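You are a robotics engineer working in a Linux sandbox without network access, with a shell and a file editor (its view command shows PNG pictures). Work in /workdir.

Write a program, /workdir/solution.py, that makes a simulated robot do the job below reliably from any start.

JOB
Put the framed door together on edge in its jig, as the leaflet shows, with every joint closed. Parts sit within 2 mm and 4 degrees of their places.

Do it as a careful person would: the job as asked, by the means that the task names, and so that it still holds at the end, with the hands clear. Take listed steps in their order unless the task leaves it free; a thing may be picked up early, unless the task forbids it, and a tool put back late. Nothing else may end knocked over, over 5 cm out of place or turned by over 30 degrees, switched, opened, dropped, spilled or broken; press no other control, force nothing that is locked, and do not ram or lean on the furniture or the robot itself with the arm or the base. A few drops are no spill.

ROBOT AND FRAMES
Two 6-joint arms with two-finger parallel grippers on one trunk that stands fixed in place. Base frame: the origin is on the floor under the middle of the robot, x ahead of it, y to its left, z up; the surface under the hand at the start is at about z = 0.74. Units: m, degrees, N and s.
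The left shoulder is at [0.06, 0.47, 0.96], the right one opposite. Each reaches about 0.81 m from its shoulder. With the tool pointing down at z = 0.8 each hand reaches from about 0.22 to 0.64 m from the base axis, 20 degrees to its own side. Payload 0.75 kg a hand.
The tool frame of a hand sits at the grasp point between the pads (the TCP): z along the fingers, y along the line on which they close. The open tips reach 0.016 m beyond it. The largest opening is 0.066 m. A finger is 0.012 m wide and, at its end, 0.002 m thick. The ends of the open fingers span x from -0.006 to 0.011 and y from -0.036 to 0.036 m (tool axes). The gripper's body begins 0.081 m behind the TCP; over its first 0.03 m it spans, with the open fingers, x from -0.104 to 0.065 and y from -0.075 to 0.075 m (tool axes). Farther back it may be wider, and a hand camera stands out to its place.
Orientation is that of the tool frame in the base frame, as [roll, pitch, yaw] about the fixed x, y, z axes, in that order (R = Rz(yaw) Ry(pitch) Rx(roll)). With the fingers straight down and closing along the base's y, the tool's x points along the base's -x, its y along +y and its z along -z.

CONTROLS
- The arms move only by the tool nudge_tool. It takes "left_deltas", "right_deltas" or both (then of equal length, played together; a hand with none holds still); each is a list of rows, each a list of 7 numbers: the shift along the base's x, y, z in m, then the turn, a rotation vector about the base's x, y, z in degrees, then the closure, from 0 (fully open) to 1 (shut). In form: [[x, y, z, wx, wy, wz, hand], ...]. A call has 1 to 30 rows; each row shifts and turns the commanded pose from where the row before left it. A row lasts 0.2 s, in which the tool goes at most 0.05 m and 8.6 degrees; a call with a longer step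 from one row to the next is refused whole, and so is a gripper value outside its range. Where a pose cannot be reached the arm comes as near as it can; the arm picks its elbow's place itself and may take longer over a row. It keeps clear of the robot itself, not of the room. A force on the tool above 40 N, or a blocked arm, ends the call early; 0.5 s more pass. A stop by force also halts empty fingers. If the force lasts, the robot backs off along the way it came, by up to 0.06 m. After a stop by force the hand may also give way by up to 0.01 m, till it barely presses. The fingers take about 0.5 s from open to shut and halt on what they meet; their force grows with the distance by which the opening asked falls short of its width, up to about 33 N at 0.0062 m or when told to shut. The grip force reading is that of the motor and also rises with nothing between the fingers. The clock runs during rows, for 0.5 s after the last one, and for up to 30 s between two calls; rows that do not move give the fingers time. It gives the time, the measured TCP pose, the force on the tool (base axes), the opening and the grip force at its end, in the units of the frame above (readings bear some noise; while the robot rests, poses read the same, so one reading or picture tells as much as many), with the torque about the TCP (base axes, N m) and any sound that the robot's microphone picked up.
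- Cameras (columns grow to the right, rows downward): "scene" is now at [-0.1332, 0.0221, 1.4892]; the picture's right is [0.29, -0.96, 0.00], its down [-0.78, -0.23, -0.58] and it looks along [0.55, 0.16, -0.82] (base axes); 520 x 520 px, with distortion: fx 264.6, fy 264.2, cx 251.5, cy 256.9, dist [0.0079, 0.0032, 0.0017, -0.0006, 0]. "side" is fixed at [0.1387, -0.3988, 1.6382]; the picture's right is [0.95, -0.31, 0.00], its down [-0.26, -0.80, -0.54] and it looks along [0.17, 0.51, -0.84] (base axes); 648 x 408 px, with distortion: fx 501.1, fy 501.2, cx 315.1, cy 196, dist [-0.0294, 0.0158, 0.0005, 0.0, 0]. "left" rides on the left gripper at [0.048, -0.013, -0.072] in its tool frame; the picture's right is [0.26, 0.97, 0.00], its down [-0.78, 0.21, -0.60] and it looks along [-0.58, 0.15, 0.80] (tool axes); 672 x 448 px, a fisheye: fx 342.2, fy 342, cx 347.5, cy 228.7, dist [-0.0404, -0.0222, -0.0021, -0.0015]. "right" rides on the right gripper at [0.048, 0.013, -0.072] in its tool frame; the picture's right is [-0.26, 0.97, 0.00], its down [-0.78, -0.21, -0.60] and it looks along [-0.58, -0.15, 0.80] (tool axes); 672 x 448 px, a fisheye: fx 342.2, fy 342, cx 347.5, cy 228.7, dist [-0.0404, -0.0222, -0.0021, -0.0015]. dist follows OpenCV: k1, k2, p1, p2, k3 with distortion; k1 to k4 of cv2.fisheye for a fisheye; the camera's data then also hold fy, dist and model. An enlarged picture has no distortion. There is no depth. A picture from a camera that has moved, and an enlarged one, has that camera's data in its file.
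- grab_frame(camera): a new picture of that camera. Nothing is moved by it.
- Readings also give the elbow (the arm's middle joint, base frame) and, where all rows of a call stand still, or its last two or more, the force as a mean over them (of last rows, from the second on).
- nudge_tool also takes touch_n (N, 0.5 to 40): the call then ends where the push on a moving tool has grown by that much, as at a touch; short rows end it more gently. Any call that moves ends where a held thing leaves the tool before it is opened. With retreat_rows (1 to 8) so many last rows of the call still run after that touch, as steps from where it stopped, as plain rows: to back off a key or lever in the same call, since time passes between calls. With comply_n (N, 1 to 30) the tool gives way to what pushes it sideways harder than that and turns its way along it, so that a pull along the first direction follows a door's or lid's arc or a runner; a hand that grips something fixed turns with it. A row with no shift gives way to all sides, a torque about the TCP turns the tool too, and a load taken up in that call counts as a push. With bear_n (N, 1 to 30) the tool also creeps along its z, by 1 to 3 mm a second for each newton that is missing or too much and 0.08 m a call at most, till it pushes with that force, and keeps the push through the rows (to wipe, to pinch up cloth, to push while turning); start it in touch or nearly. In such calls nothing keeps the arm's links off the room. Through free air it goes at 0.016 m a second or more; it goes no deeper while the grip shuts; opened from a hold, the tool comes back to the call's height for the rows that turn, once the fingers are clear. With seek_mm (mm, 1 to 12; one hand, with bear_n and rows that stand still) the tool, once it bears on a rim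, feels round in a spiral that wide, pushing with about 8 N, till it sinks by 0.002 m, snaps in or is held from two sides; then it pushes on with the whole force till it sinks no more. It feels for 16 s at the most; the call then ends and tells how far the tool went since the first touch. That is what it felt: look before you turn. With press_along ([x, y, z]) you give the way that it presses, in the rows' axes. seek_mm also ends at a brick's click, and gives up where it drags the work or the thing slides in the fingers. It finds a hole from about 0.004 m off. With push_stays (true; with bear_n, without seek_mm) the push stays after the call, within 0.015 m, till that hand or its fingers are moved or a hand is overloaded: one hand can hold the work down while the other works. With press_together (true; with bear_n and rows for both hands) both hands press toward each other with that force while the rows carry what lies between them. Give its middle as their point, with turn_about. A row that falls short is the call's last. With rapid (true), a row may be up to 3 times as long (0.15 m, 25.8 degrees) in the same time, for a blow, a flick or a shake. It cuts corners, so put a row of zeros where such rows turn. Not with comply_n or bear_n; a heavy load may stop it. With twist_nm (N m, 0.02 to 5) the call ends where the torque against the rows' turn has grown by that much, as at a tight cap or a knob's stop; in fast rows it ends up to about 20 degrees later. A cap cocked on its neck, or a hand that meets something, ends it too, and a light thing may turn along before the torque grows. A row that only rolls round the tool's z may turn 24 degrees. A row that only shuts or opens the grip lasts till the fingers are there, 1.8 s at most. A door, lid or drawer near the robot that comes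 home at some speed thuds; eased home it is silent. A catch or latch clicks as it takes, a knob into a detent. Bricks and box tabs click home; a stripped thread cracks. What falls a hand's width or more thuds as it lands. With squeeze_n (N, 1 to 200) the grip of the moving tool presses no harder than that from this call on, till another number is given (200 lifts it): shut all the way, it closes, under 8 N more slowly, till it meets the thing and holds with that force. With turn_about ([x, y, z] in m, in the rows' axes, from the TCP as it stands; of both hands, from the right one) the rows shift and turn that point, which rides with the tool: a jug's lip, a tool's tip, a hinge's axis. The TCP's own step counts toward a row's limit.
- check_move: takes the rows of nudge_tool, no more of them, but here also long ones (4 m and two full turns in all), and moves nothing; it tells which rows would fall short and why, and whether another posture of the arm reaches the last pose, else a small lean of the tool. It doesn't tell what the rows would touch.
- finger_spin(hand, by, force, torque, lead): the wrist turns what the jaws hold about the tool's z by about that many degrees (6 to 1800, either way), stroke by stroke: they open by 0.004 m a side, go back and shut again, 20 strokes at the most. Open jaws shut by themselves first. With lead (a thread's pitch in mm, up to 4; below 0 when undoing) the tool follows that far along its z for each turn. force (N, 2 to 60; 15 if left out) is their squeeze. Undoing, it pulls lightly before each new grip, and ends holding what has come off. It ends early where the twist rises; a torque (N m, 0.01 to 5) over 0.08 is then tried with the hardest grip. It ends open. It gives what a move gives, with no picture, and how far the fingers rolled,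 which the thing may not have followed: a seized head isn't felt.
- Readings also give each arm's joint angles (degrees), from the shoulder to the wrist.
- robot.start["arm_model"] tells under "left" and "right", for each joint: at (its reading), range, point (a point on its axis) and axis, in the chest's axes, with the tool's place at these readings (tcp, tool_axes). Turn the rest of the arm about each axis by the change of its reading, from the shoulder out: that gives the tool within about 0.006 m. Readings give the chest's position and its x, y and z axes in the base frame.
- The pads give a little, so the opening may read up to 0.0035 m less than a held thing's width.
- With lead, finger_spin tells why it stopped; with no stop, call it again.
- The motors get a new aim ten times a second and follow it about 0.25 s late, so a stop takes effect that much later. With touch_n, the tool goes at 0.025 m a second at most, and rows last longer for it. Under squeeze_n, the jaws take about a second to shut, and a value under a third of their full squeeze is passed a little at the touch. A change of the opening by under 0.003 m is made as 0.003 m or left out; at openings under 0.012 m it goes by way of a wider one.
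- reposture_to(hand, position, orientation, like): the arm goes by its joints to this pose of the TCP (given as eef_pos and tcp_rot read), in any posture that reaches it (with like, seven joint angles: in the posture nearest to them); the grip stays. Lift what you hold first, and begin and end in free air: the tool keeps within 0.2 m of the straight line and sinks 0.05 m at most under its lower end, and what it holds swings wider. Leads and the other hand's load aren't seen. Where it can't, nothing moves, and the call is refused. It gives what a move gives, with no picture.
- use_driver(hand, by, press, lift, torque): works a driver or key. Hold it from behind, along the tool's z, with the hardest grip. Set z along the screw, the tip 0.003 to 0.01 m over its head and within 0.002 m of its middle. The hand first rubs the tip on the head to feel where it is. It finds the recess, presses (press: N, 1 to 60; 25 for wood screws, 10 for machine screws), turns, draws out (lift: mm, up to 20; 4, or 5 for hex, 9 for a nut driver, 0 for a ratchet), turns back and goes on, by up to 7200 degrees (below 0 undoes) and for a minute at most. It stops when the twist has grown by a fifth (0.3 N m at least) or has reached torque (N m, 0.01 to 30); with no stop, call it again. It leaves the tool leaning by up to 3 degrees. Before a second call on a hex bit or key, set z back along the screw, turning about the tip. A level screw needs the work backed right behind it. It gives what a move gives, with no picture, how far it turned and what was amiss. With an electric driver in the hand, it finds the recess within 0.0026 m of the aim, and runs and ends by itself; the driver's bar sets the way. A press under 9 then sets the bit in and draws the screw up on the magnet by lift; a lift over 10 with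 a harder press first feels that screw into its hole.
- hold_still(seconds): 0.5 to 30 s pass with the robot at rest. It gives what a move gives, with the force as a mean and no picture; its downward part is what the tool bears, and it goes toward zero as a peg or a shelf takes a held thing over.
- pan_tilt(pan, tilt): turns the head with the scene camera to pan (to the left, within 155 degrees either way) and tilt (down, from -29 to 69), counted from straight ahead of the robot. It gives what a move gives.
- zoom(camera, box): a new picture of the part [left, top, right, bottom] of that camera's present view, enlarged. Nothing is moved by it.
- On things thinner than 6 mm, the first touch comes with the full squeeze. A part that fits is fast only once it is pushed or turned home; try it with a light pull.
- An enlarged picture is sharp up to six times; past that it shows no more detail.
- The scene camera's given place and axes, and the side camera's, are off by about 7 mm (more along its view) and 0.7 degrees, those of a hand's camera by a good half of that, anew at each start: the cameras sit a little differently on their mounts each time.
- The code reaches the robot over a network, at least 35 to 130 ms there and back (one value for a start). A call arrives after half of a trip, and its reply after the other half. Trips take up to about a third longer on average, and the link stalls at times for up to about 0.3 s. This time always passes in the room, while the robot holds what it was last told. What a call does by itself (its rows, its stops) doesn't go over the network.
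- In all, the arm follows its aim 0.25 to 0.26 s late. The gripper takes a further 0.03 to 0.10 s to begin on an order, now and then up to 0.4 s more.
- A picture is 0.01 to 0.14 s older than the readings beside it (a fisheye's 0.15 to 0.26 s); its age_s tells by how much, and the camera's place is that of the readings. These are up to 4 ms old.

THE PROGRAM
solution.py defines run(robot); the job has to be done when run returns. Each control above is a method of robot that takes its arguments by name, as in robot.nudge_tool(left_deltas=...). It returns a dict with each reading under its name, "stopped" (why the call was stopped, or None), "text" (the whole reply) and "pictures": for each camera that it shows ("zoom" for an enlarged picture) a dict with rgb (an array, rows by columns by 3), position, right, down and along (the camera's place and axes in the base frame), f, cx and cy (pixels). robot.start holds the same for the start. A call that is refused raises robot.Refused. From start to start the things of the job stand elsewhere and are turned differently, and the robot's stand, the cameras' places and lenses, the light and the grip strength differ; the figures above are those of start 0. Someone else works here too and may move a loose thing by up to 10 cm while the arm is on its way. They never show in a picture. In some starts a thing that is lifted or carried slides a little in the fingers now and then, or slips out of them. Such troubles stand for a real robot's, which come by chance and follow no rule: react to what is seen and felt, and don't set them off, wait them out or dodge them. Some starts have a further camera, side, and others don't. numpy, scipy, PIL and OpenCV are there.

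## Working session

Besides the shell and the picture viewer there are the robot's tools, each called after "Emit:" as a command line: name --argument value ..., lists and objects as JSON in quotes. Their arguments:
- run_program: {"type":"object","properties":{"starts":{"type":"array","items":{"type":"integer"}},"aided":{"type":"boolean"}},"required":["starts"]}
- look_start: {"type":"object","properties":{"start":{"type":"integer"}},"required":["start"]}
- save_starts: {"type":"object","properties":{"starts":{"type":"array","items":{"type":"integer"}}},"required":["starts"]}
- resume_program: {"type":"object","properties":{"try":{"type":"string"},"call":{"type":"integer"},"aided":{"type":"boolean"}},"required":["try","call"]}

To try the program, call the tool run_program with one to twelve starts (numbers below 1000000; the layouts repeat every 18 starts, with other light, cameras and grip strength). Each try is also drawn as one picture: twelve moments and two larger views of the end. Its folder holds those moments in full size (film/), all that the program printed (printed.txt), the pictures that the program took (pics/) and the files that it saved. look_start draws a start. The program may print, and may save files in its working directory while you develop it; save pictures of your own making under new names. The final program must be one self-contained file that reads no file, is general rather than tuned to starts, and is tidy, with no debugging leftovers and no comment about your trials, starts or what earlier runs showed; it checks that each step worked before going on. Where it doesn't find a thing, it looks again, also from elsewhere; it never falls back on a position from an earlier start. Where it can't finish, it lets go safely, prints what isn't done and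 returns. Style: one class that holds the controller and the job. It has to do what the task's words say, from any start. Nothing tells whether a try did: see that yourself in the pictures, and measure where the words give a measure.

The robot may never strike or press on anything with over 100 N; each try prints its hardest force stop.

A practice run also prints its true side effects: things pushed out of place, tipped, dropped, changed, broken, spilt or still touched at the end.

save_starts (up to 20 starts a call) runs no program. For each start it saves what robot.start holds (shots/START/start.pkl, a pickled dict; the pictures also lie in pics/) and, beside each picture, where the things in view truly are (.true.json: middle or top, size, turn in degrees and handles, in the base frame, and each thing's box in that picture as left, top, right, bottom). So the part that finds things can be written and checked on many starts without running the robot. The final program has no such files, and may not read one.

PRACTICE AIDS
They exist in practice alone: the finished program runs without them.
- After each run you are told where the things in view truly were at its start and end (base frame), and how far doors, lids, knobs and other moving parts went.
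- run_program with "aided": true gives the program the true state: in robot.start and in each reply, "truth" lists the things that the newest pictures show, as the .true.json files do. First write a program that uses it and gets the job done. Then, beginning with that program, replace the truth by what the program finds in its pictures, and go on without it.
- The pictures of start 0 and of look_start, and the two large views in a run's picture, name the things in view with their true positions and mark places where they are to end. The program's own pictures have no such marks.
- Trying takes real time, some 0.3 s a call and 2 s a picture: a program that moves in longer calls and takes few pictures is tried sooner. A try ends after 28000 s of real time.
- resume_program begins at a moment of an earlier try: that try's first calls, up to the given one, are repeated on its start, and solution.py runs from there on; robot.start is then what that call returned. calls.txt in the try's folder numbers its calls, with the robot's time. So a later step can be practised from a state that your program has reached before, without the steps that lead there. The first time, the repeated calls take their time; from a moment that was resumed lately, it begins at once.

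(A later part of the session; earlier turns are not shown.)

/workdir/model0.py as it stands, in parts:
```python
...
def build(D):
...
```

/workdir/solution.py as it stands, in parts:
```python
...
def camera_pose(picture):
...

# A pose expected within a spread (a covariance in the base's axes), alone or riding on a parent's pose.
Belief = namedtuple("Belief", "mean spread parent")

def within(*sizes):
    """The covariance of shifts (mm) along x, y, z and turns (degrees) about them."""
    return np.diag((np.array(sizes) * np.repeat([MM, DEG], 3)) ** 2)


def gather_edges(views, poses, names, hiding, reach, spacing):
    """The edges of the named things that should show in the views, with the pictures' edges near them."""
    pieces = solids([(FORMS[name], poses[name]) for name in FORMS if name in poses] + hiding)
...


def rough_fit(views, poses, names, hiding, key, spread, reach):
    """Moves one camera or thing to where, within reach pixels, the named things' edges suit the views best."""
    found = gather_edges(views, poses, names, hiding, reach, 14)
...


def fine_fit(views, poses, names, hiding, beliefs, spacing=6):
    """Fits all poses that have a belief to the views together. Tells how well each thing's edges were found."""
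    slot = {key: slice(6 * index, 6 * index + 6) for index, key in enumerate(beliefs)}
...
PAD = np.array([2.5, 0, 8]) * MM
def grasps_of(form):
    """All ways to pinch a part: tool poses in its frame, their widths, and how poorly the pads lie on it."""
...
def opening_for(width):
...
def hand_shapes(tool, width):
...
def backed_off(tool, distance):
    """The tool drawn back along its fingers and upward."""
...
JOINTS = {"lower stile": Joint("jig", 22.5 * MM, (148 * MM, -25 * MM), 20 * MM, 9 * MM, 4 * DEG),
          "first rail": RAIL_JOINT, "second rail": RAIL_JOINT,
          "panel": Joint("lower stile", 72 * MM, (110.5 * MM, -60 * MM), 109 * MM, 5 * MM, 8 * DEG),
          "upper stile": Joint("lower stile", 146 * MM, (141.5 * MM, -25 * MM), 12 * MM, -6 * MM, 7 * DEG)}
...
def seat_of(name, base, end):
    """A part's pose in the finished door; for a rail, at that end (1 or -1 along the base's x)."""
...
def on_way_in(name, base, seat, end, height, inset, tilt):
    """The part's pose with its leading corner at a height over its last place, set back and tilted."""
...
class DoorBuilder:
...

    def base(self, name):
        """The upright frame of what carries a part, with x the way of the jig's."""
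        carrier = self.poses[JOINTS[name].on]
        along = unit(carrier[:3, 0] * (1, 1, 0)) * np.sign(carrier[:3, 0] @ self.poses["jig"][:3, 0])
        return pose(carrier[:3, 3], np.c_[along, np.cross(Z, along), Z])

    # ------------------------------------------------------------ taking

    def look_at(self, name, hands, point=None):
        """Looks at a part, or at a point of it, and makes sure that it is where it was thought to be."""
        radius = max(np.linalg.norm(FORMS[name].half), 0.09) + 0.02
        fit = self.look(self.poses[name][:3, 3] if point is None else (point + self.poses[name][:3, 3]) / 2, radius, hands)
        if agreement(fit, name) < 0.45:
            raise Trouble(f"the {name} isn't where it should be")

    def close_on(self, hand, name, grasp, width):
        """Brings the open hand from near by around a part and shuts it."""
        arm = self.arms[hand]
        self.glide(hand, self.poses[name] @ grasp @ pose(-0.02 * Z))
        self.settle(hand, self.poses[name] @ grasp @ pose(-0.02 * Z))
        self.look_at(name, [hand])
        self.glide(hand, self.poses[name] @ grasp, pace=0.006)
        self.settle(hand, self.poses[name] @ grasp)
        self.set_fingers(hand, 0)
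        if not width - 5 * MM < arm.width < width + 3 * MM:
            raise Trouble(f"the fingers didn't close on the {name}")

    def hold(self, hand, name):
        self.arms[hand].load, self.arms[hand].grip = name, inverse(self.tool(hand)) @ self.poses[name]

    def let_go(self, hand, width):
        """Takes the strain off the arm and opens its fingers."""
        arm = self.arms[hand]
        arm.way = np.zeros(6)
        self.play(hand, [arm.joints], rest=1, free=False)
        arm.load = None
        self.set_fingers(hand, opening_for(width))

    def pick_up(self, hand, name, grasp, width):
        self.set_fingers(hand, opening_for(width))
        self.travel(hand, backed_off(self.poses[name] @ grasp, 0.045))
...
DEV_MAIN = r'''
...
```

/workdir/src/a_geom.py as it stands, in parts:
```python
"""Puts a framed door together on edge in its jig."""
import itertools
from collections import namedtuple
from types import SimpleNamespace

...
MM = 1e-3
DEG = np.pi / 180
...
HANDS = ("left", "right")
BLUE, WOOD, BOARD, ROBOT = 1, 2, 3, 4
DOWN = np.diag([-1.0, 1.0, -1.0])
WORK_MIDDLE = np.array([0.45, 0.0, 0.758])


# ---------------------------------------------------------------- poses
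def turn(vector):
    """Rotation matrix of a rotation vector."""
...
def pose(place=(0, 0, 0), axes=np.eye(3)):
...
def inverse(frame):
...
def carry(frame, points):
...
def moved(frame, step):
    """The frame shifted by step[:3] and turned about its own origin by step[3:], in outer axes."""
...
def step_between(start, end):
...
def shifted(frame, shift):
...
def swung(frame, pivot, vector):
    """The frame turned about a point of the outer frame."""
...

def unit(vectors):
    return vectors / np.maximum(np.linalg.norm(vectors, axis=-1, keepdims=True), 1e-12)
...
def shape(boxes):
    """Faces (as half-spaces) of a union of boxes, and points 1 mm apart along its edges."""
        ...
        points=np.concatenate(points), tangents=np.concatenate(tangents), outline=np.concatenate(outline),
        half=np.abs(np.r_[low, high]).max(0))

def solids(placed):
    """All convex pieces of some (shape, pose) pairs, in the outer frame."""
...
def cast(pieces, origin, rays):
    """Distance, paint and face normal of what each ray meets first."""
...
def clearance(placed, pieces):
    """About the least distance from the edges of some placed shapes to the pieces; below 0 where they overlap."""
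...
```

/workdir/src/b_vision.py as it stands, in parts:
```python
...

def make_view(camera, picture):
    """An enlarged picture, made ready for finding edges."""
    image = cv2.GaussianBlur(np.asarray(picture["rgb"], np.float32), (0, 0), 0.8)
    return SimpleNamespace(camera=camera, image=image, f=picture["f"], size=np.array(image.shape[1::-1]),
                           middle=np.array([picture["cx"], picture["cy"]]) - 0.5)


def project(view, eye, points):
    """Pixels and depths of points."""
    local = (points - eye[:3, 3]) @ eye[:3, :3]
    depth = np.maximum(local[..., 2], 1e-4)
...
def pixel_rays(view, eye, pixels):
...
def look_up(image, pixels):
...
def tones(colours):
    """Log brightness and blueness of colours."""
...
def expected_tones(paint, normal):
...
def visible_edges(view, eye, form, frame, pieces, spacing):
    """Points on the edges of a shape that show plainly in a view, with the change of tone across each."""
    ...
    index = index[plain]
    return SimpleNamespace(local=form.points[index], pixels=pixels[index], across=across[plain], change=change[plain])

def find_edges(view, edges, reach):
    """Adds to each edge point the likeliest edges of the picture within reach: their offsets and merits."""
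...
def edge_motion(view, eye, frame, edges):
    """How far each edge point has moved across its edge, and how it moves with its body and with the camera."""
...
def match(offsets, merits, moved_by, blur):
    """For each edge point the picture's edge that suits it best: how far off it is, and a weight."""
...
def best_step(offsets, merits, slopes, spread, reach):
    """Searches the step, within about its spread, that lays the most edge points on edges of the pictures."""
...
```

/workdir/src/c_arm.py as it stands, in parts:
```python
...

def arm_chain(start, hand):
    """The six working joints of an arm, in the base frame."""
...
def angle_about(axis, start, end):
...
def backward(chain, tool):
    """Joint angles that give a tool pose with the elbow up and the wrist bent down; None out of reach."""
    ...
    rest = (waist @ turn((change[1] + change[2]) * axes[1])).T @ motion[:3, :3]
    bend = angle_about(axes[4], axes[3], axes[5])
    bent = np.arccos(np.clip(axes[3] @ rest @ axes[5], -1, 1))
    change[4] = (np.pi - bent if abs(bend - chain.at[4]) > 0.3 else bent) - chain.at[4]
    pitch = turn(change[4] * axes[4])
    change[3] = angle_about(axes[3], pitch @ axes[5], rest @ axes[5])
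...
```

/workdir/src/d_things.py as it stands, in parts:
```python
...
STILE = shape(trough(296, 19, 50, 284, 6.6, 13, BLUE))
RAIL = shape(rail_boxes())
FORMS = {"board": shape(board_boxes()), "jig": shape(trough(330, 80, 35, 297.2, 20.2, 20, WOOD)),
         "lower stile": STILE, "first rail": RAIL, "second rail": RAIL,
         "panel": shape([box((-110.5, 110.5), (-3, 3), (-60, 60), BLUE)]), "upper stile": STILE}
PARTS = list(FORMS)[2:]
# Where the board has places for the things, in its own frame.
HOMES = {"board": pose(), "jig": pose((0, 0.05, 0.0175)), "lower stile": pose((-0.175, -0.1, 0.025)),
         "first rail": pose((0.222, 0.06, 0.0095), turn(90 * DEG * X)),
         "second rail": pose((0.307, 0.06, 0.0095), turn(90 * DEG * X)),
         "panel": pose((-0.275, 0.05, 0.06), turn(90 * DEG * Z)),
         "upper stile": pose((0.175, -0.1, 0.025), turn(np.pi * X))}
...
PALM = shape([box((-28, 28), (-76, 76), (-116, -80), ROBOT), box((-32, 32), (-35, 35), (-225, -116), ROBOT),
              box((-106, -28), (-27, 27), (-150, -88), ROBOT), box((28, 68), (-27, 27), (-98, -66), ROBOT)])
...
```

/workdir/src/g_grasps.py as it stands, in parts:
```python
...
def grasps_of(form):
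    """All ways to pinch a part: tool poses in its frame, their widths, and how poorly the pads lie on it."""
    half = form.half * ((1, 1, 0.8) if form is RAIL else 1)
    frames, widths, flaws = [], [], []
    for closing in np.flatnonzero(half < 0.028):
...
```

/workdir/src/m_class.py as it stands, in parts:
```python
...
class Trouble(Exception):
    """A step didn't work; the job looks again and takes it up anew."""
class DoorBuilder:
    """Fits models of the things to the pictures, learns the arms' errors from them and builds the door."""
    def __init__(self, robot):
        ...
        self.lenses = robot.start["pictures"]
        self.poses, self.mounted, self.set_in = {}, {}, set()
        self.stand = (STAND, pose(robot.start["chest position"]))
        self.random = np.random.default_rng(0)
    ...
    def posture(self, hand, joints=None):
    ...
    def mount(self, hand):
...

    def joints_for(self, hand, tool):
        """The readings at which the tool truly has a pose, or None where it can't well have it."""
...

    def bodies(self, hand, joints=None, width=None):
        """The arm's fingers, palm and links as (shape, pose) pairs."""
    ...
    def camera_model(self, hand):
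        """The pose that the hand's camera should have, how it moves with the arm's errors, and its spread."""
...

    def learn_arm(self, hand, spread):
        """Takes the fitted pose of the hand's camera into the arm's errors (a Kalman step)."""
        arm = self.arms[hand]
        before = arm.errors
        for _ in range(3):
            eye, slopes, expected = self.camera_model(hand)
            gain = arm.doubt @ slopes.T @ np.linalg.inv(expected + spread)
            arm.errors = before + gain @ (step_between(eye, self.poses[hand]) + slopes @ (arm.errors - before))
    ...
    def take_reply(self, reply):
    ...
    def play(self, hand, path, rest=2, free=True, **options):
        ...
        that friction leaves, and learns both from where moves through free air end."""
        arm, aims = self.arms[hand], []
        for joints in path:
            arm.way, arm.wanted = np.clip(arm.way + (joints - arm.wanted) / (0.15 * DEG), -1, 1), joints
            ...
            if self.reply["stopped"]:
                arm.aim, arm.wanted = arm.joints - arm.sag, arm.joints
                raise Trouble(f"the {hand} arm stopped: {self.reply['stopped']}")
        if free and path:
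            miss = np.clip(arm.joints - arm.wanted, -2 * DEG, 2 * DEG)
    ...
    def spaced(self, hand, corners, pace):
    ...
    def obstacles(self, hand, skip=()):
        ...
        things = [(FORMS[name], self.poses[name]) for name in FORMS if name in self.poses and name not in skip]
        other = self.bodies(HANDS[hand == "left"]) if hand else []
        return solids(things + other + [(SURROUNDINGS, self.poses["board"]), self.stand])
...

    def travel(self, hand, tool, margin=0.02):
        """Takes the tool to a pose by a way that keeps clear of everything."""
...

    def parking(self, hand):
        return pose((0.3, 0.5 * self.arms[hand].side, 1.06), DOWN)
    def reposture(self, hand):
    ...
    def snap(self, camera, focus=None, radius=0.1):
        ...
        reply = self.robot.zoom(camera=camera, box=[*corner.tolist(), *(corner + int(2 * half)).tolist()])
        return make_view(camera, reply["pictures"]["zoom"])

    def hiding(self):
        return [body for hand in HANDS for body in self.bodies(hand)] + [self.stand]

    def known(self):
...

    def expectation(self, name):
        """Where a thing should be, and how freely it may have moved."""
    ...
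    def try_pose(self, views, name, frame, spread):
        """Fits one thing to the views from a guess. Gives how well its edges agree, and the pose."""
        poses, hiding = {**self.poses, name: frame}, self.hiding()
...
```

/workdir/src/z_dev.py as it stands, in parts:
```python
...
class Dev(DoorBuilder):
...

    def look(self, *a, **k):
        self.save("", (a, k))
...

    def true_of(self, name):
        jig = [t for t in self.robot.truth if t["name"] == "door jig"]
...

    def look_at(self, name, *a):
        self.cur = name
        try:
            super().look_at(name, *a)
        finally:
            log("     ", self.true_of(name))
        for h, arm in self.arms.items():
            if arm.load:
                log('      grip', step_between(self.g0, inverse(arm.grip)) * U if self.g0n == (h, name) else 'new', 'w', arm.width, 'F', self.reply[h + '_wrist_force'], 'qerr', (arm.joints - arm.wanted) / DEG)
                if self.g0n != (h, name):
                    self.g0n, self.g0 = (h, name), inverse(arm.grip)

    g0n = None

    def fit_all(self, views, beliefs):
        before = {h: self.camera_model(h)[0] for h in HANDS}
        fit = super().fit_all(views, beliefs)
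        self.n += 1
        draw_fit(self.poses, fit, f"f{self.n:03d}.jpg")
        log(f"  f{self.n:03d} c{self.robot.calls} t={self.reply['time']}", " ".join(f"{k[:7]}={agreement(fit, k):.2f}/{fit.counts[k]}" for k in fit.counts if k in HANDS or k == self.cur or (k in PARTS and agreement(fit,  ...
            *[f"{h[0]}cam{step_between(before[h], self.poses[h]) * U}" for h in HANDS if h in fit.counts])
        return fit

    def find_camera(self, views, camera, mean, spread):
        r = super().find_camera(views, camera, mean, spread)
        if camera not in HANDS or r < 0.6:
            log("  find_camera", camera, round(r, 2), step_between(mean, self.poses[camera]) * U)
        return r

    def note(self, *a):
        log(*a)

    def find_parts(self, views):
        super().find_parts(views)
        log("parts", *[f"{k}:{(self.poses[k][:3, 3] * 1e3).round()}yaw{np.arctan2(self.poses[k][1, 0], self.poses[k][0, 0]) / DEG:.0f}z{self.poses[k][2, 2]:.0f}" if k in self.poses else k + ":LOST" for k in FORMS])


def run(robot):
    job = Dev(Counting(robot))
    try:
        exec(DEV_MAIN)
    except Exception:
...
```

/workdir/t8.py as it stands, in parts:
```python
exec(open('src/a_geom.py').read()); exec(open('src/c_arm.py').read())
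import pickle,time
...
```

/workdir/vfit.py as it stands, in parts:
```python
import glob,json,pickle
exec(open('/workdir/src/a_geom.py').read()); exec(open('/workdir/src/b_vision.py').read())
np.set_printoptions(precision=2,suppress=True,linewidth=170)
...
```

```bash
cd /workdir; cp -r src src_v1
python3 - <<'E'
import re
def sub(path, old, new, count=1):
    s=open(path).read()
    assert old in s, (path, old)
    open(path,'w').write(s.replace(old,new) if count==0 else s.replace(old,new,count))
sub('src/a_geom.py','import itertools\nfrom collections import namedtuple\n','import heapq\nimport itertools\nfrom collections import Counter, namedtuple\n')
sub('src/b_vision.py','''def make_view(camera, picture):
    """An enlarged picture, made ready for finding edges."""''','''def make_view(camera, picture, hiding):
    """An enlarged picture, made ready for finding edges, with the robot's bodies that may hide things in it."""''')
sub('src/b_vision.py','''    return SimpleNamespace(camera=camera, image=image, f=picture["f"], size=np.array(image.shape[1::-1]),
                           middle=np.array([picture["cx"], picture["cy"]]) - 0.5)''','''    return SimpleNamespace(camera=camera, image=image, f=picture["f"], size=np.array(image.shape[1::-1]),
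                           middle=np.array([picture["cx"], picture["cy"]]) - 0.5, hiding=hiding)


def seen_in(view, poses):
    """All the pieces that may show in a view."""
    return solids([(FORMS[name], poses[name]) for name in FORMS if name in poses] + view.hiding)''')
sub('src/b_vision.py','''    return SimpleNamespace(local=form.points[index], pixels=pixels[index], across=across[plain], change=change[plain])''',
'''    return SimpleNamespace(local=form.points[index], pixels=pixels[index], across=across[plain], change=change[plain],
                           short=form.tangents[index, form.half.argmax()] == 0)''')
sub('src/c_arm.py','''    bend = angle_about(axes[4], axes[3], axes[5])
    bent = np.arccos(np.clip(axes[3] @ rest @ axes[5], -1, 1))
    change[4] = (np.pi - bent if abs(bend - chain.at[4]) > 0.3 else bent) - chain.at[4]
''','''    bend = angle_about(axes[4], axes[3], axes[5])
    bent = np.arccos(np.clip(axes[3] @ rest @ axes[5], -1, 1))
    change[4] = (np.pi - bent if abs(bend - chain.at[4]) > 0.3 else bent) - chain.at[4]
''')
E
cat > src/e_fit.py <<'E'


# ---------------------------------------------------------------- fitting the things to pictures

# A pose expected within a spread (a covariance in the base's axes), alone or riding on a parent's pose.
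Belief = namedtuple("Belief", "mean spread parent", defaults=[None])


def within(*sizes):
    """The covariance of shifts (mm) along x, y, z and turns (degrees) about them."""
    return np.diag((np.array(sizes) * np.repeat([MM, DEG], 3)) ** 2)


def gather_edges(views, poses, names, reach, spacing):
    """The edges of the named things that should show in the views, with the pictures' edges near them."""
    found = []
    for view in views:
        pieces = seen_in(view, poses)
        for name in names:
            edges = visible_edges(view, poses[view.camera], FORMS[name], poses[name], pieces, spacing)
            if len(edges.local):
                find_edges(view, edges, reach)
                edges.view, edges.name = view, name
                found.append(edges)
    return found


def rough_fit(views, poses, names, key, spread, reach=24):
    """Moves one camera or thing to where, within reach pixels, the named things' edges suit the views best."""
    found = gather_edges(views, poses, names, reach, 14)
    if found:
        slopes = [edge_motion(e.view, poses[e.view.camera], poses[e.name], e)[1 if e.name == key else 2] for e in found]
        step = best_step(np.concatenate([e.offsets for e in found]), np.concatenate([e.merits for e in found]),
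                         np.concatenate(slopes), np.linalg.cholesky(spread), reach)
        poses[key] = moved(poses[key], step)


def fine_fit(views, poses, names, beliefs, spacing=6):
    """Fits all poses that have a belief to the views together. Tells how well each thing's edges were found."""
    slot = {key: slice(6 * index, 6 * index + 6) for index, key in enumerate(beliefs)}
    found = gather_edges(views, poses, names, 8, spacing)
    for blur in (3, 3, 2, 2, 1.3, 1.3, 1, 0.8, 0.8):
        slopes, misses = [], []
        for key, prior in beliefs.items():
            slope, mean = np.zeros((6, 6 * len(slot))), prior.mean
            slope[:, slot[key]] = np.eye(6)
            if prior.parent:
                mean = poses[prior.parent] @ mean
                slope[:, slot[prior.parent]] = -levered(mean[:3, 3] - poses[prior.parent][:3, 3])
            scale = np.linalg.inv(np.linalg.cholesky(prior.spread))
            slopes.append(scale @ slope)
            misses.append(scale @ step_between(poses[key], mean))
        for edges in found:
            camera = edges.view.camera
            moved_by, with_body, with_eye = edge_motion(edges.view, poses[camera], poses[edges.name], edges)
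            edges.miss, edges.weight = match(edges.offsets, edges.merits, moved_by, blur)
            slope = np.zeros((len(moved_by), 6 * len(slot)))
            for key, block in ((edges.name, with_body), (camera, with_eye)):
                if key in slot:
                    slope[:, slot[key]] = block
            scale = np.sqrt(edges.weight * min(1, 150 / len(moved_by)))
            slopes.append(slope * scale[:, None])
            misses.append(edges.miss * scale)
        slopes, misses = np.concatenate(slopes), np.concatenate(misses)
        spread = np.linalg.inv(slopes.T @ slopes)
        step = spread @ slopes.T @ misses
        for key in slot:
            poses[key] = moved(poses[key], step[slot[key]])
    fit = SimpleNamespace(spread={key: spread[slot[key], slot[key]] for key in slot}, hits=Counter(), counts=Counter())
    fit.edges = found  # DEV
    for edges in found:
        hit = (np.abs(edges.miss) < 1.2) & (edges.weight > 0.03)
        for key, hits in ((edges.name, hit), (edges.view.camera, hit), ((edges.name, "ends"), hit[edges.short])):
            fit.hits[key] += hits.sum()
            fit.counts[key] += len(hits)
    return fit


def agreement(fit, key):
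    """The share of a thing's or camera's edge points that lie on edges of the pictures; a thing's ends must, too."""
    return min(fit.hits[key] / (fit.counts[key] + 5), (fit.hits[key, "ends"] + 12) / (fit.counts[key, "ends"] + 6))


def merit(fit, name):
    """The edge points of a thing that were found, less something for those that weren't."""
    return sum(1.6 * fit.hits[key] - 0.6 * fit.counts[key] for key in (name, (name, "ends")))


def fit_one(views, poses, name, frame, spread):
    """Fits one thing to the views from a guess."""
    poses = {**poses, name: frame}
    rough_fit(views, poses, [name], name, spread)
    for _ in range(2):
        fit = fine_fit(views, poses, [name], {name: Belief(frame, spread)})
    return SimpleNamespace(frame=poses[name], agreement=agreement(fit, name), merit=merit(fit, name), count=fit.counts[name])
E
cat > src/f_search.py <<'E'


# ---------------------------------------------------------------- searching whole pictures

def all_pixels(view, stride):
    return np.stack(np.meshgrid(*[np.arange(0, size, stride) for size in view.size]), -1).astype(float)


def local_contrast(tone, scale):
    return np.clip(cv2.GaussianBlur(tone, (0, 0), 1.2 * scale) - cv2.GaussianBlur(tone, (0, 0), 7 * scale), -0.3, 0.3)


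def search_board(view, eye):
    """Likely poses of the board, best first: where the parts and the jig stand out from it as they should."""
    guess = pose(WORK_MIDDLE, turn(-90 * DEG * Z))
    pixels = all_pixels(view, 2)
    rays = pixel_rays(view, eye, pixels.reshape(-1, 2))
    distance, paint, normal = cast(solids([(FORMS[name], guess @ HOMES[name]) for name in FORMS]), eye[:3, 3], rays)
    drawn = expected_tones(np.where(paint, paint, BOARD), np.where(paint[:, None], normal, Z))
    wanted = local_contrast(drawn.reshape(pixels.shape), 0.5).reshape(-1, 2) * (0.6, 1) * (paint[:, None] > 0)
    chances = np.abs(wanted).sum(1)
    picked = np.random.default_rng(0).choice(len(rays), 250, p=chances / chances.sum())
    points = carry(inverse(guess), eye[:3, 3] + rays[picked] * distance[picked, None])
    field = local_contrast(tones(view.image), 1)
    offsets = np.arange(-0.2, 0.2, 0.008)
    places = WORK_MIDDLE + np.array([(x, 1.4 * y, 0) for x in offsets for y in offsets])
    found = []
    for yaw in range(-130, -49, 2):
        axes = turn(yaw * DEG * Z)
        score = (look_up(field, project(view, eye, places[:, None] + points @ axes.T)[0]) * unit(wanted[picked])).sum((1, 2))
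        found.append((score.max(), pose(places[score.argmax()], axes)))
    return [frame for _, frame in sorted(found, key=lambda entry: -entry[0])[:3]]


def stray_blue(view, poses):
    """How much each pixel looks like a part (1) or like wood (-1); 0 where something known may hide one."""
    eye, pixels = poses[view.camera], all_pixels(view, 3)
    paint = cast(seen_in(view, poses), eye[:3, 3], pixel_rays(view, eye, pixels.reshape(-1, 2)))[1]
    paint = cv2.resize(paint.reshape(pixels.shape[:2]).astype(np.uint8), view.size, interpolation=cv2.INTER_NEAREST)
    brightness, blueness = np.moveaxis(tones(view.image), -1, 0)
    wood = np.median(blueness[paint == BOARD]) if np.any(paint == BOARD) else -0.6
    field = np.clip((blueness - wood - 0.38) / 0.15, -1, 1)
    field = np.where((paint == 0) & (field > 0), np.where(brightness < 6.1, 0.5 * field, -1), field)
    known = cv2.dilate(np.isin(paint, (BLUE, ROBOT)).astype(np.uint8), np.ones((7, 7)))
    return np.pad(np.where(known, 0, field)[1:-1, 1:-1], 1).astype(np.float32)


def corners_of(form):
    return np.array(list(itertools.product((-1, 1), repeat=3))) * form.body


def search_part(views, poses, name, random):
    """Likely poses of a part, best first: where it covers the most stray blue and the least wood in the views."""
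    form, board = FORMS[name], poses["board"]
    points = np.r_[corners_of(form), np.clip(random.normal(size=(70, 3)), -1, 1) * (form.body - MM)]
    faces = np.prod(form.body) / form.body
    fields = [stray_blue(view, poses) for view in views]

    def score(places, turns):
        axes = turns.as_matrix()
        spots = places[:, None] + points @ axes.transpose(0, 2, 1)
        on_board = carry(inverse(board), spots)
        ground = np.where((np.abs(on_board[..., :2]) < FORMS["board"].half[:2]).all(-1), 0, -18 * MM)
        gap = (on_board[..., 2] - ground).min(1)
        total = np.minimum(gap, 0) / 0.02 - np.maximum(gap, 0) / 0.5
        for view, field in zip(views, fields):
            eye = poses[view.camera]
            area = np.abs(np.einsum("ni,nij->nj", unit(places - eye[:3, 3]), axes)) @ faces / faces.max()
            total += area * look_up(field, project(view, eye, spots)[0]).mean(1)
        return total

    seeds = []
    for view, field in zip(views, fields):
        eye = poses[view.camera]
        rays = pixel_rays(view, eye, np.argwhere(field > 0.3)[:, ::-1])
        rays = random.permutation(rays[rays[:, 2] < -0.1])
        heights = board[2, 3] + random.choice([0.01, 0.025, 0.04, 0.06, 0.1], (len(rays), 1))
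        places = eye[:3, 3] + rays * ((heights - eye[2, 3]) / rays[:, 2:])
        seeds.append(places[(np.abs(carry(inverse(board), places)[:, :2]) < (0.45, 0.26)).all(1)][:3000])
    if not sum(map(len, seeds)):
        return []
    places = random.choice(np.concatenate(seeds), 20000)
    sides = 90 * DEG * np.array([0 * X, X, X, Y])[random.integers(4, size=len(places))]
    turns = Rotation.from_rotvec(random.uniform(0, np.pi, (len(places), 1)) * Z) * Rotation.from_rotvec(sides)
    scores = score(places, turns)
    best = np.argsort(-scores)[:250]
    places, turns, scores = places[best], turns[best], scores[best]
    for size in np.geomspace(10 * MM, 0.8 * MM, 90):
        new_places = places + random.normal(size=places.shape) * size * random.random((len(places), 1))
        new_turns = turns * Rotation.from_rotvec(random.normal(size=places.shape) * size * faces.min() / faces
                                                 / np.sort(form.body)[1] * random.random((len(places), 1)))
        new_scores = score(new_places, new_turns)
        better = new_scores > scores
        places[better], scores[better] = new_places[better], new_scores[better]
        turns = Rotation.from_quat(np.where(better[:, None], new_turns.as_quat(), turns.as_quat()))
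    found = []
    for index in np.argsort(-scores)[:150]:
        frame = pose(places[index], turns[int(index)].as_matrix())
        if scores[index] > 0.1 and all(apart(form, frame, other) > 10 * MM for other in found):
            found.append(frame)
    return found[:6]


def apart(form, first, second):
    """How far the corners of a part in one pose are from the nearest ones in another."""
    corners = corners_of(form)
    return np.linalg.norm(carry(first, corners)[:, None] - carry(second, corners), axis=-1).min(1).max()


def laid_flat(form, frame, board):
    """The nearest pose in which a part rests on the board with one face."""
    face = np.abs(frame[2, :3]).argmax()
    up = frame[:3, face] * np.sign(frame[2, face])
    axes = turn(unit(np.cross(up, Z)) * np.arccos(min(up[2], 1))) @ frame[:3, :3]
    return pose((*frame[:2, 3], board[2, 3] + form.half[face]), axes)


def flips(name):
    """The half turns after which a part fills the same room, but has its groove elsewhere."""
    axes = (X,) if FORMS[name] is STILE else (Z,) if FORMS[name] is RAIL else ()
    return [np.eye(4)] + [pose(axes=turn(np.pi * axis)) for axis in axes]


def twins(name):
    """The half turns after which a part is just as it was."""
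    axes = (Z,) if FORMS[name] is STILE else (X,) if FORMS[name] is RAIL else (X, Y, Z)
    return [np.eye(4)] + [pose(axes=turn(np.pi * axis)) for axis in axes]
E
python3 - <<'E'
def sub(path, old, new, count=1):
    s=open(path).read()
    assert old in s, (path, old)
    open(path,'w').write(s.replace(old,new) if count==0 else s.replace(old,new,count))
sub('/workdir/src/a_geom.py','''def unit(vectors):''','''def levered(lever):
    """How a step of a frame moves another one that rides on it at the end of a lever."""
    return np.block([[np.eye(3), np.cross(lever, np.eye(3))], [np.zeros((3, 3)), np.eye(3)]])


def unit(vectors):''')
sub('/workdir/src/a_geom.py','''        half=np.abs(np.r_[low, high]).max(0))''','''        half=np.abs(np.r_[low, high]).max(0), body=np.abs(np.r_[low, high][np.tile(paint == paint[0], 2)]).max(0))''')
sub('/workdir/src/g_grasps.py','''    half = form.half * ((1, 1, 0.8) if form is RAIL else 1)
    frames, widths, flaws = [], [], []''','''    half, frames, widths, flaws = form.body, [], [], []''')
E
python3 -c "
import numpy as np
l=np.array([1,2,3.]);w=np.array([.3,-.2,.5]);print(np.cross(l,np.eye(3))@w, np.cross(w,l))"; grep -n "left_width\|heard" -r runs/015_start5/log.txt | cut -c1-900
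```

```text
[-1.6 -0.4  0.8] [-1.6 -0.4  0.8]
21:  REPLY 52 stopped in row 10 (left hand): the held thing left the tool; the commanded pose is now the measured one {'heard': 'thud'} time: 81.9 | left_eef_pos: [0.4368, 0.0537, 0.9249] | left_tcp_rot: [-169.7, -50.6, -107.8] | left_wrist_force: [0.2, -0.5, 0.3] | left_moment: [0.02, -0.01, 0.03] | left_width: 0.0 | left_gripper_force: 12.8 | left_joint angles: [33.8, 30.3, 0.0, 87.3, 61.1, 51.2, 74.8] | left_elbow: [0.2291, 0.3571, 1.1889] | right
```

```bash
cd /workdir; python3 - <<'E'
s=open('src/m_class.py').read()
def sub(old,new):
    global s
    assert old in s, old
    s=s.replace(old,new,1)
def between(a,b,new):
    global s
    i=s.index(a); j=s.index(b,i) if b else len(s)
    s=s[:i]+new+s[j:]
sub('''        self.poses, self.mounted, self.set_in = {}, {}, set()
''','''        self.poses, self.mounted, self.lost, self.set_in = {}, {}, {}, set()
        self.groove_evidence, self.ready = Counter(), False
''')
between('    def joints_for(','    def bodies(','''    def joints_for(self, hand, tool, spare=0):
        """The readings at which the tool truly has a pose; None unless all joints have that angle to spare."""
        arm = self.arms[hand]
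        joints = backward(arm.chain, shifted(tool, -arm.errors[6:9]))
        if joints is None:
            return None
        joints, (low, high) = joints - arm.errors[:6], arm.chain.limits
        unbent = np.array([-180, -180, 10, -180, 5, -180]) * DEG
        return joints if np.min([joints - np.maximum(low, unbent), high - joints]) > spare + DEG else None

    def holder(self, name):
        return next((hand for hand, arm in self.arms.items() if arm.load == name), None)

''')
sub('''    def learn_arm(self, hand, spread):
        """Takes the fitted pose of the hand's camera into the arm's errors (a Kalman step)."""
        arm = self.arms[hand]
        before = arm.errors
''','''    def learn_arm(self, hand, fit):
        """Takes the fitted pose of the hand's camera into the arm's errors (a Kalman step)."""
        if agreement(fit, hand) < 0.5:
            return
        arm = self.arms[hand]
        before = arm.errors
''')
sub('expected + spread)','expected + fit.spread[hand])')
sub('''            if arm.load:
                self.poses[arm.load] = self.tool(hand) @ arm.grip
''','''            if arm.load:
                self.poses[arm.load] = self.tool(hand) @ arm.grip
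            if arm.load and arm.width < 2.5 * MM:
                self.lost[arm.load], arm.load = self.poses.pop(arm.load), None
''')
sub('''        arm, aims = self.arms[hand], []
''','''        arm, aims, load = self.arms[hand], [], self.arms[hand].load
''')
sub('''                arm.aim, arm.wanted = arm.joints - arm.sag, arm.joints
                raise Trouble(f"the {hand} arm stopped: {self.reply['stopped']}")
''','''                arm.aim, arm.wanted, arm.way = arm.joints, arm.joints + arm.sag, np.zeros(6)
                raise Trouble(f"the {hand} arm {self.reply['stopped']}")
            if arm.load != load:
                raise Trouble(f"the {load} slipped out of the fingers")
''')
between('    def travel(','    def parking(','''    def find_way(self, hand, goal, bow):
        """Joint angles along a free way to the goal: the direct one, bowed aside and raised or lowered by a search.
        A load is kept low, where it comes to least harm if it slips."""
        arm, pieces = self.arms[hand], self.obstacles(hand, [self.arms[hand].load])
        start, last = arm.wanted, int(np.abs(goal - arm.wanted).max() / (2.5 * DEG)) + 2
        line = [shifted(self.posture(hand, start + share * (goal - start)).tool, bow * np.sin(np.pi * share))
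                for share in np.linspace(0, 1, last + 1)]
        tight = [(end, self.room(hand, end, pieces) - 2 * MM) for end in (start, goal)]
        queue, done = [(0, 0, 0, 0, ())], {}
        while queue:
            _, cost, index, level, way = heapq.heappop(queue)
            if (index, level) in done:
                continue
            tool = shifted(line[index], level * 0.01 * Z)
            joints = done[index, level] = self.joints_for(hand, tool) if way else start
            if joints is None or way and np.abs(joints - done[way[-1]]).max() > 15 * DEG:
                continue
            if self.room(hand, joints, pieces) < min(0.02, *[room + 0.1 * np.abs(joints - end).max() for end, room in tight]):
                continue
            way += ((index, level),)
            if (index, level) == (last, 0):
                return np.array([done[node] for node in way])
            height = carry(tool @ arm.grip, corners_of(FORMS[arm.load]))[:, 2].min() - WORK_MIDDLE[2] if arm.load else 0
            for ahead, up in ((1, 0), (1, 1), (1, -1), (0, 1), (0, -1)):
                total = cost + np.hypot(ahead, up) * (1 + max(height, 0) / 0.015)
                if index + ahead <= last and abs(level + up) < 30:
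                    heapq.heappush(queue, (total + last - index - ahead, total, index + ahead, level + up, way))
        return None

    def travel(self, hand, tool):
        """Takes the tool to a pose by a way that keeps clear of everything."""
        arm, goal = self.arms[hand], self.joints_for(hand, tool)
        if goal is None:
            raise Trouble(f"the {hand} hand can't reach where it should go")
        if np.abs(goal - arm.wanted).max() < DEG:
            return
        for attempt in range(10):
            way = self.find_way(hand, goal, self.random.normal(size=3) * (0.012, 0.012, 0) * attempt)
            if way is not None:
                for _ in range(2):
                    way[1:-1] = (way[:-2] + 2 * way[1:-1] + way[2:]) / 4
                self.play(hand, self.spaced(hand, way[1:], 0.02 if arm.load else 0.032))
                return
        raise Trouble(f"no free way for the {hand} arm")

''')
sub('''        return make_view(camera, reply["pictures"]["zoom"])

    def hiding(self):
        return [body for hand in HANDS for body in self.bodies(hand)] + [self.stand]
''','''        return make_view(camera, reply["pictures"]["zoom"], self.bodies("left") + self.bodies("right") + [self.stand])
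''')
between('    def expectation(',None,'''    def base(self, name):
        """The upright frame of what carries a part, with x the way of the jig's."""
        carrier = self.poses[JOINTS[name].on]
        along = unit(carrier[:3, 0] * (1, 1, 0)) * np.sign(carrier[:3, 0] @ self.poses["jig"][:3, 0])
        return pose(carrier[:3, 3], np.c_[along, np.cross(Z, along), Z])

    def end_of(self, name):
        """The end of the jig (1 or -1 along its x) to which a part is nearer."""
        return 1 if carry(inverse(self.poses["jig"]), self.poses[name][:3, 3])[0] > 0 else -1

    def seat(self, name):
        """The pose in the finished door that is nearest to a part's present one."""
        return nearest_twin(name, seat_of(name, self.base(name), self.end_of(name)), self.poses[name])

    def is_seated(self, name):
        """Whether all corners of a part are at their places in the door."""
        if name not in self.poses or self.holder(name) or JOINTS[name].on not in {"jig", *self.set_in}:
            return False
        corners = corners_of(FORMS[name])
        misses = (carry(self.poses[name], corners) - carry(self.seat(name), corners)) @ self.base(name)[:3, :3]
        self.note("  misfit", name, misses.mean(0) * 1e3, np.abs(misses).max(0) * 1e3)  # DEV
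        return np.all(np.abs(misses).max(0) < (3 * MM, 6 * MM, 3 * MM)) and abs(misses[:, 0].mean()) < 2 * MM

    def expectation(self, name):
        """Where a thing should be, and how freely it may have moved."""
        hand, frame = self.holder(name), self.poses[name]
        if hand:
            tool = self.tool(hand)
            axes = levered(frame[:3, 3] - carry(tool, PAD)) @ np.kron(np.eye(2), tool[:3, :3])
            spread = axes @ within(2, 0.4, 2, 0.5, 2.5, 0.5) @ axes.T
            return Belief(inverse(self.mount(hand)) @ self.arms[hand].grip, spread, hand)
        if name == "jig":
            return Belief(frame, within(0.5, 0.5, 0.1, 0.05, 0.05, 0.2))
        if name in self.set_in and JOINTS[name].on in self.poses:
            axes = np.kron(np.eye(2), self.poses["jig"][:3, :3])
            return Belief(self.seat(name), axes @ within(1.5, 1.5, 0.6, 1.5, 0.5, 0.7) @ axes.T)
        flat = laid_flat(FORMS[name], frame, self.poses["board"])
        if apart(FORMS[name], frame, flat) < 2.5 * MM:
            return Belief(flat, within(1.5, 1.5, 0.3, 0.3, 0.3, 0.7))
        return Belief(frame, within(2, 2, 2, 1.5, 1.5, 1))

    def find_camera(self, views, camera, mean, spread):
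        """Finds a camera's pose from the things that stand still, with more tries the less it is known."""
        still = [name for name in self.known() if not self.holder(name)]
        own = [view for view in views if view.camera == camera]
        step = np.minimum(np.sqrt(np.diag(spread)), np.repeat([7 * MM, 1.5 * DEG], 3))
        vague = np.sqrt(np.diag(spread))[3:].max() > 1.5 * DEG
        found = []
        for attempt in range(16 if vague else 3):
            poses = {**self.poses, camera: moved(mean, self.scatter(spread) * min(attempt, 1))}
            rough_fit(own, poses, still, camera, np.diag(step ** 2) if vague else 2 * spread, 36 if vague else 24)
            fit = fine_fit(own, poses, still, {camera: Belief(mean, 4 * spread)}, 10)
            miss = step_between(mean, poses[camera])
            found.append((merit(fit, camera) - miss @ np.linalg.solve(spread, miss), agreement(fit, camera), poses[camera]))
            if agreement(fit, camera) > 0.7:
                break
        _, share, self.poses[camera] = max(found, key=lambda entry: entry[0])
        return share

    def scatter(self, spread):
        return self.random.multivariate_normal(np.zeros(6), spread)

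    def fit_all(self, views, beliefs):
        fine_fit(views, self.poses, self.known(), beliefs)
        return fine_fit(views, self.poses, self.known(), beliefs)

    def look_at(self, name, hands, point=None):
        """Looks at a part (and a point near it) with the fixed cameras and those of some hands, brings all poses
        up to date and makes sure that the part lies as it was thought to."""
        middle, radius = self.poses[name][:3, 3], max(np.linalg.norm(FORMS[name].half), 0.09) + 0.02
        views = [self.snap(camera, middle if point is None else (middle + point) / 2, radius) for camera in self.mounted]
        views += [self.snap(hand) for hand in hands]
        beliefs = {camera: Belief(mean, within(0.2, 0.2, 0.2, 0.02, 0.02, 0.02)) for camera, mean in self.mounted.items()}
        beliefs.update({thing: self.expectation(thing) for thing in self.known()[1:]})
        for hand in HANDS:
            self.poses[hand], _, spread = self.camera_model(hand)
            beliefs[hand] = Belief(self.poses[hand], spread)
            if hand in hands:
                self.find_camera(views, hand, self.poses[hand], spread)
        for part in self.known()[2:]:
            prior = beliefs[part]
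            if prior.parent:
                self.poses[part] = self.poses[prior.parent] @ prior.mean
            if part == name or part in self.set_in:
                rough_fit(views, self.poses, [part], part, prior.spread + within(1, 1, 1, 0.2, 0.2, 0.2))
        fit, holder = self.fit_all(views, beliefs), self.holder(name)
        if agreement(fit, name) < 0.65:
            spread = beliefs[name].spread
            guesses = [moved(self.poses[name], self.scatter(20 * spread)) for _ in range(24)]
            best = max((fit_one(views, self.poses, name, guess, 4 * spread) for guess in guesses), key=lambda found: found.merit)
            self.note("  rescue", round(agreement(fit, name), 2), round(merit(fit, name)), round(best.agreement, 2), round(best.merit), step_between(self.poses[name], best.frame) * U)  # DEV
            if best.merit > merit(fit, name) + 10:
                self.poses[name] = best.frame
                beliefs[name] = Belief(inverse(self.poses[holder]) @ best.frame if holder else best.frame, spread, holder)
                fit = self.fit_all(views, beliefs)
        for hand in hands:
            self.learn_arm(hand, fit)
        if agreement(fit, name) < 0.4:
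            raise Trouble(f"the {name} isn't where it should be")
        flipped = self.groove_is_opposite(views, name)
        if flipped:
            self.poses[name] = self.poses[name] @ flips(name)[-1]
        if holder:
            self.hold(holder, name)
        if flipped:
            raise Trouble(f"the {name} has its groove on the other side")

    def groove_is_opposite(self, views, name):
        """Weighs, with all earlier looks, whether a loose part has its groove on the side thought."""
        if name in self.set_in or len(flips(name)) == 1:
            return False
        first, second = (merit(fine_fit(views, {**self.poses, name: frame}, [name], {name: Belief(frame, within(*[0.2] * 6))}), name)
                         for frame in self.poses[name] @ flips(name))
        evidence = self.groove_evidence[name] + first - second
        self.note("      groove", round(first - second))  # DEV
        self.groove_evidence[name] = evidence if evidence > -25 else -evidence
        return evidence <= -25

    def hand_view(self, hand, tool):
        """Takes the tool to a pose, looks from there and learns from where its camera proves to be."""
        self.travel(hand, tool)
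        self.poses[hand], _, spread = self.camera_model(hand)
        view = self.snap(hand)
        if self.find_camera([view], hand, self.poses[hand], spread) > 0.5:
            self.learn_arm(hand, self.fit_all([view], {hand: Belief(self.poses[hand], 4 * spread)}))
        view.camera = (hand, self.reply["time"])
        self.poses[view.camera] = self.poses[hand]
        return view

    def look_over(self, spot):
        """A view of a spot from a hand above it, from a side picked by chance."""
        for attempt in range(2000):
            hand = HANDS[int(spot[1] + self.random.normal() * attempt * MM < 0)]
            axes = turn(self.random.normal(size=3) * (0.4, 0.4, 0)) @ turn(self.random.uniform(-np.pi, np.pi) * Z) @ DOWN
            eye = pose(axes=axes) @ self.mount(hand)
            tool = pose(spot - 0.26 * eye[:3, 2] - eye[:3, 3], axes)
            joints = self.joints_for(hand, tool, 10 * DEG)
            if joints is not None and tool[2, 3] > WORK_MIDDLE[2] + 0.14 and self.room(hand, joints, self.obstacles(hand)) > 0.04:
                return self.hand_view(hand, tool)
        raise Trouble("no hand can look over the spot")

    def board_views(self):
        board = self.poses["board"]
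        return [self.snap(camera, carry(board, (along, 0, 0.04)), 0.2) for camera in self.mounted for along in (-0.24, 0, 0.24)]

    def find_board(self):
        """Finds the board, and from it the true poses of the fixed cameras."""
        for pan, tilt in ((0, 50), (20, 45), (-20, 45)):
            self.take_reply(self.robot.pan_tilt(pan=pan, tilt=tilt))
            given = {camera: camera_pose(self.robot.grab_frame(camera=camera)["pictures"][camera])
                     for camera in self.lenses if camera not in HANDS}
            self.poses, self.mounted = dict(given), dict(given)
            for board in search_board(self.snap("scene", WORK_MIDDLE, 0.62), given["scene"]):
                self.poses.update({name: board @ HOMES[name] for name in FORMS}, **given)
                views = self.board_views()
                if self.find_camera(views, "scene", given["scene"], within(9, 9, 7, 0.7, 0.7, 1.4)) < 0.5:
                    continue
                step = step_between(self.poses["scene"], given["scene"]) * (1, 1, 0, 0, 0, 1)
                back = moved(self.poses["scene"], step) @ inverse(self.poses["scene"])
                self.poses.update({name: back @ self.poses[name] for name in (*FORMS, "scene")})
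                self.mounted = {"scene": self.poses["scene"]}
                for camera in given.keys() - {"scene"}:
                    if self.find_camera(views, camera, given[camera], within(10, 10, 10, 1, 1, 1.6)) > 0.5:
                        self.mounted[camera] = self.poses[camera]
                return
        self.poses = {}
        raise Trouble("the board with the jig isn't to be seen")

    def likeliest_pose(self, name, wide, views):
        """Searches wide views for a lost part and fits the finds to close ones. Of about equal fits it takes one
        that lies flat on the board and is turned as the part last was."""
        form, found = FORMS[name], []
        for frame, flip in itertools.product(search_part(wide, self.poses, name, self.random), flips(name)):
            free = fit_one(views, self.poses, name, frame @ flip, within(5, 5, 4, 4, 4, 3))
            flat = fit_one(views, self.poses, name, laid_flat(form, frame @ flip, self.poses["board"]), within(5, 5, 0.3, 0.3, 0.3, 3))
            for fit in (free, flat):
                change = step_between(nearest_twin(name, self.lost[name], fit.frame), fit.frame)
                fit.flat = fit is flat
                fit.merit += 0.12 * abs(fit.merit) * fit.flat - 4 * np.linalg.norm(change[3:])
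            found += [free, flat]
        return max(found, key=lambda fit: fit.merit, default=None)

    def search_for(self, name, views):
        """Searches for a lost part: with the fixed cameras, and from the hands as well if that leaves doubt."""
        wide = [self.snap(camera, self.poses["board"][:3, 3], 0.5) for camera in self.mounted]
        for looks in range(5 if self.ready else 1):
            best = self.likeliest_pose(name, wide, views + wide[len(self.mounted):])
            self.note("search", name, looks, best and (round(best.agreement, 2), round(best.merit), best.count, best.flat, best.frame[:3, 3] * 1e3, best.frame[2, :3]))  # DEV
            if best and best.agreement > (0.7, 0.7, 0.6, 0.5, 0.5)[looks] and (best.flat or looks > 1):
                self.poses[name], self.groove_evidence[name] = best.frame, 0
                del self.lost[name]
                return
            if self.ready:
                anywhere = carry(self.poses["board"], self.random.uniform(-1, 1, 3) * FORMS["board"].half * 0.7)
                wide.append(self.look_over(best.frame[:3, 3] if best and best.agreement > 0.3 else anywhere))

    def survey(self):
        """Checks where the parts are, searches for those that have moved, and notes which ones sit in the door."""
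        views = self.board_views()
        for name in self.known()[2:]:
            if not self.holder(name):
                found = fit_one(views, self.poses, name, self.poses[name], self.expectation(name).spread)
                self.note("  survey", name, round(found.agreement, 2), found.count)  # DEV
                if found.agreement > 0.55:
                    self.poses[name] = found.frame
                elif found.count > 30:
                    self.lost[name] = self.poses.pop(name)
        if not any(arm.load for arm in self.arms.values()):
            for name in sorted(self.lost, key=lambda name: -np.prod(np.sort(FORMS[name].half)[1:])):
                self.search_for(name, views)
        self.set_in = set()
        for name in PARTS:
            if self.is_seated(name):
                self.set_in.add(name)

    def learn_hand(self, hand):
        """Shows the board to the hand's camera from several postures."""
        side, jig = self.arms[hand].side, self.poses["jig"][:3, 3]
        shoulder = self.arms[hand].chain.points[1]
        middle = shoulder + unit((jig - shoulder) * (1, 1, 0)) * 0.42
        for height, yaw, lean in ((1.04, -20, 5), (1.0, -90, 20), (0.98, 30, 30), (0.97, -70, 0)):
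            axes = turn(lean * DEG * unit(np.cross(jig - shoulder, Z))) @ turn(side * yaw * DEG * Z) @ DOWN
            if self.joints_for(hand, pose((*middle[:2], height), axes)) is not None:
                self.hand_view(hand, pose((*middle[:2], height), axes))
        self.travel(hand, self.parking(hand))

    def get_ready(self):
        for hand in HANDS:
            self.reposture(hand)
        self.find_board()
        self.survey()
        for hand in HANDS:
            self.learn_hand(hand)
        self.ready = True
''')
open('src/m_class.py','w').write(s)
E
cat >> src/f_search.py <<'E'


def nearest_twin(name, frame, other):
    """Of the poses that are all one to a part, the one turned most like another."""
    return max(frame @ twins(name), key=lambda twin: np.trace(twin[:3, :3].T @ other[:3, :3]))
E
cat > src/n_job.py <<'E'

    # ------------------------------------------------------------ choosing hands and grasps

    def strain(self, hand, part, grasps):
        """How awkward each grasp is with the part in a pose; infinite where it is plainly out of reach."""
        tools = part @ grasps.frames
        ahead, pads = tools[:, :3, 2], tools[:, :3, 3] + tools[:, :3, :3] @ PAD
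        arm = self.posture(hand)
        wrist = tools[:, :3, 3] - ahead * np.linalg.norm(arm.tool[:3, 3] - arm.points[4]) - arm.points[1]
        reach = np.linalg.norm(wrist, axis=1)
        lever = np.abs((np.cross(part[:3, 3] - pads, Z) * tools[:, :3, 1]).sum(1))
        cost = (lever / 0.06) ** 2 + 1.2 * (1 + ahead[:, 2]) + (np.maximum(reach - 0.55, 0) / 0.04) ** 2
        return np.where((reach < 0.594) & (ahead[:, 2] < -0.15), cost, np.inf)

    def fits(self, hand, tools, width, pieces, margin):
        """Whether the hand can well take these poses, the first of them open and clear of the pieces."""
        joints = []
        for tool in tools:
            joints.append(self.joints_for(hand, tool, 7 * DEG))
            if joints[-1] is None or np.abs(joints[-1] - joints[0]).max() > 45 * DEG:
                return False
        bodies = self.bodies(hand, joints[0], opening_for(width))
        return clearance(bodies[:2], pieces) > margin and clearance(bodies[2:4], pieces) > 8 * MM

    def cheapest(self, costs, test, count):
        """The cheapest few of many choices that pass a test, as (cost, index)."""
        order = np.argsort(costs + self.random.uniform(0, 0.1, len(costs)))[:2500]
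        passed = ((costs[index], index) for index in order if np.isfinite(costs[index]) and test(index))
        return list(itertools.islice(passed, count))

    def rise(self, name):
        """How far a part has to be lifted to be clear of all around it."""
        around = self.obstacles(None, [name])
        return next((rise for rise in np.arange(0, 0.14, 5 * MM)
                     if clearance([(FORMS[name], shifted(self.poses[name], rise * Z))], around) > 0.017), 0.03)

    def ways_in(self, name, ends, grasps):
        """The ways to set a part in: by which hand, which end first and which way round, with each grasp's cost."""
        joint, base, ways = JOINTS[name], self.base(name), []
        for hand, end, twin in itertools.product(HANDS, ends, twins(name)):
            seat = seat_of(name, base, end) @ twin
            above = on_way_in(name, base, seat, end, joint.depth + 0.02, joint.inset, joint.tilt)
            costs = np.maximum(self.strain(hand, above, grasps), self.strain(hand, seat, grasps)) + grasps.flaws
            ways.append(SimpleNamespace(hand=hand, end=end, twin=twin, above=above, seat=seat,
                                        costs=costs + 0.6 * (end * base[1, 0] * self.arms[hand].side < 0)))
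        return ways

    def plan(self, name, ends):
        """Chooses how to take a part and set it in, with a handover if no one hand does it all. Gives the holds in
        their order and the way in; without a way if the part first has to be laid down in a better place."""
        part, form, holder = self.poses[name], FORMS[name], self.holder(name)
        grasps, around, itself = grasps_of(form), self.obstacles(None, [name]), solids([(form, np.eye(4))])
        if holder:
            grasps.frames[0], grasps.widths[0], grasps.flaws[0] = inverse(self.arms[holder].grip), self.arms[holder].width, 0
            taking = {hand: np.where((np.arange(len(grasps.frames)) == 0) & (hand == holder), 0, np.inf) for hand in HANDS}
        else:
            taking = {hand: self.strain(hand, part, grasps) for hand in HANDS}
        rise, ways = self.rise(name), self.ways_in(name, ends, grasps)

        def can_take(hand, index):
            tool = part @ grasps.frames[index]
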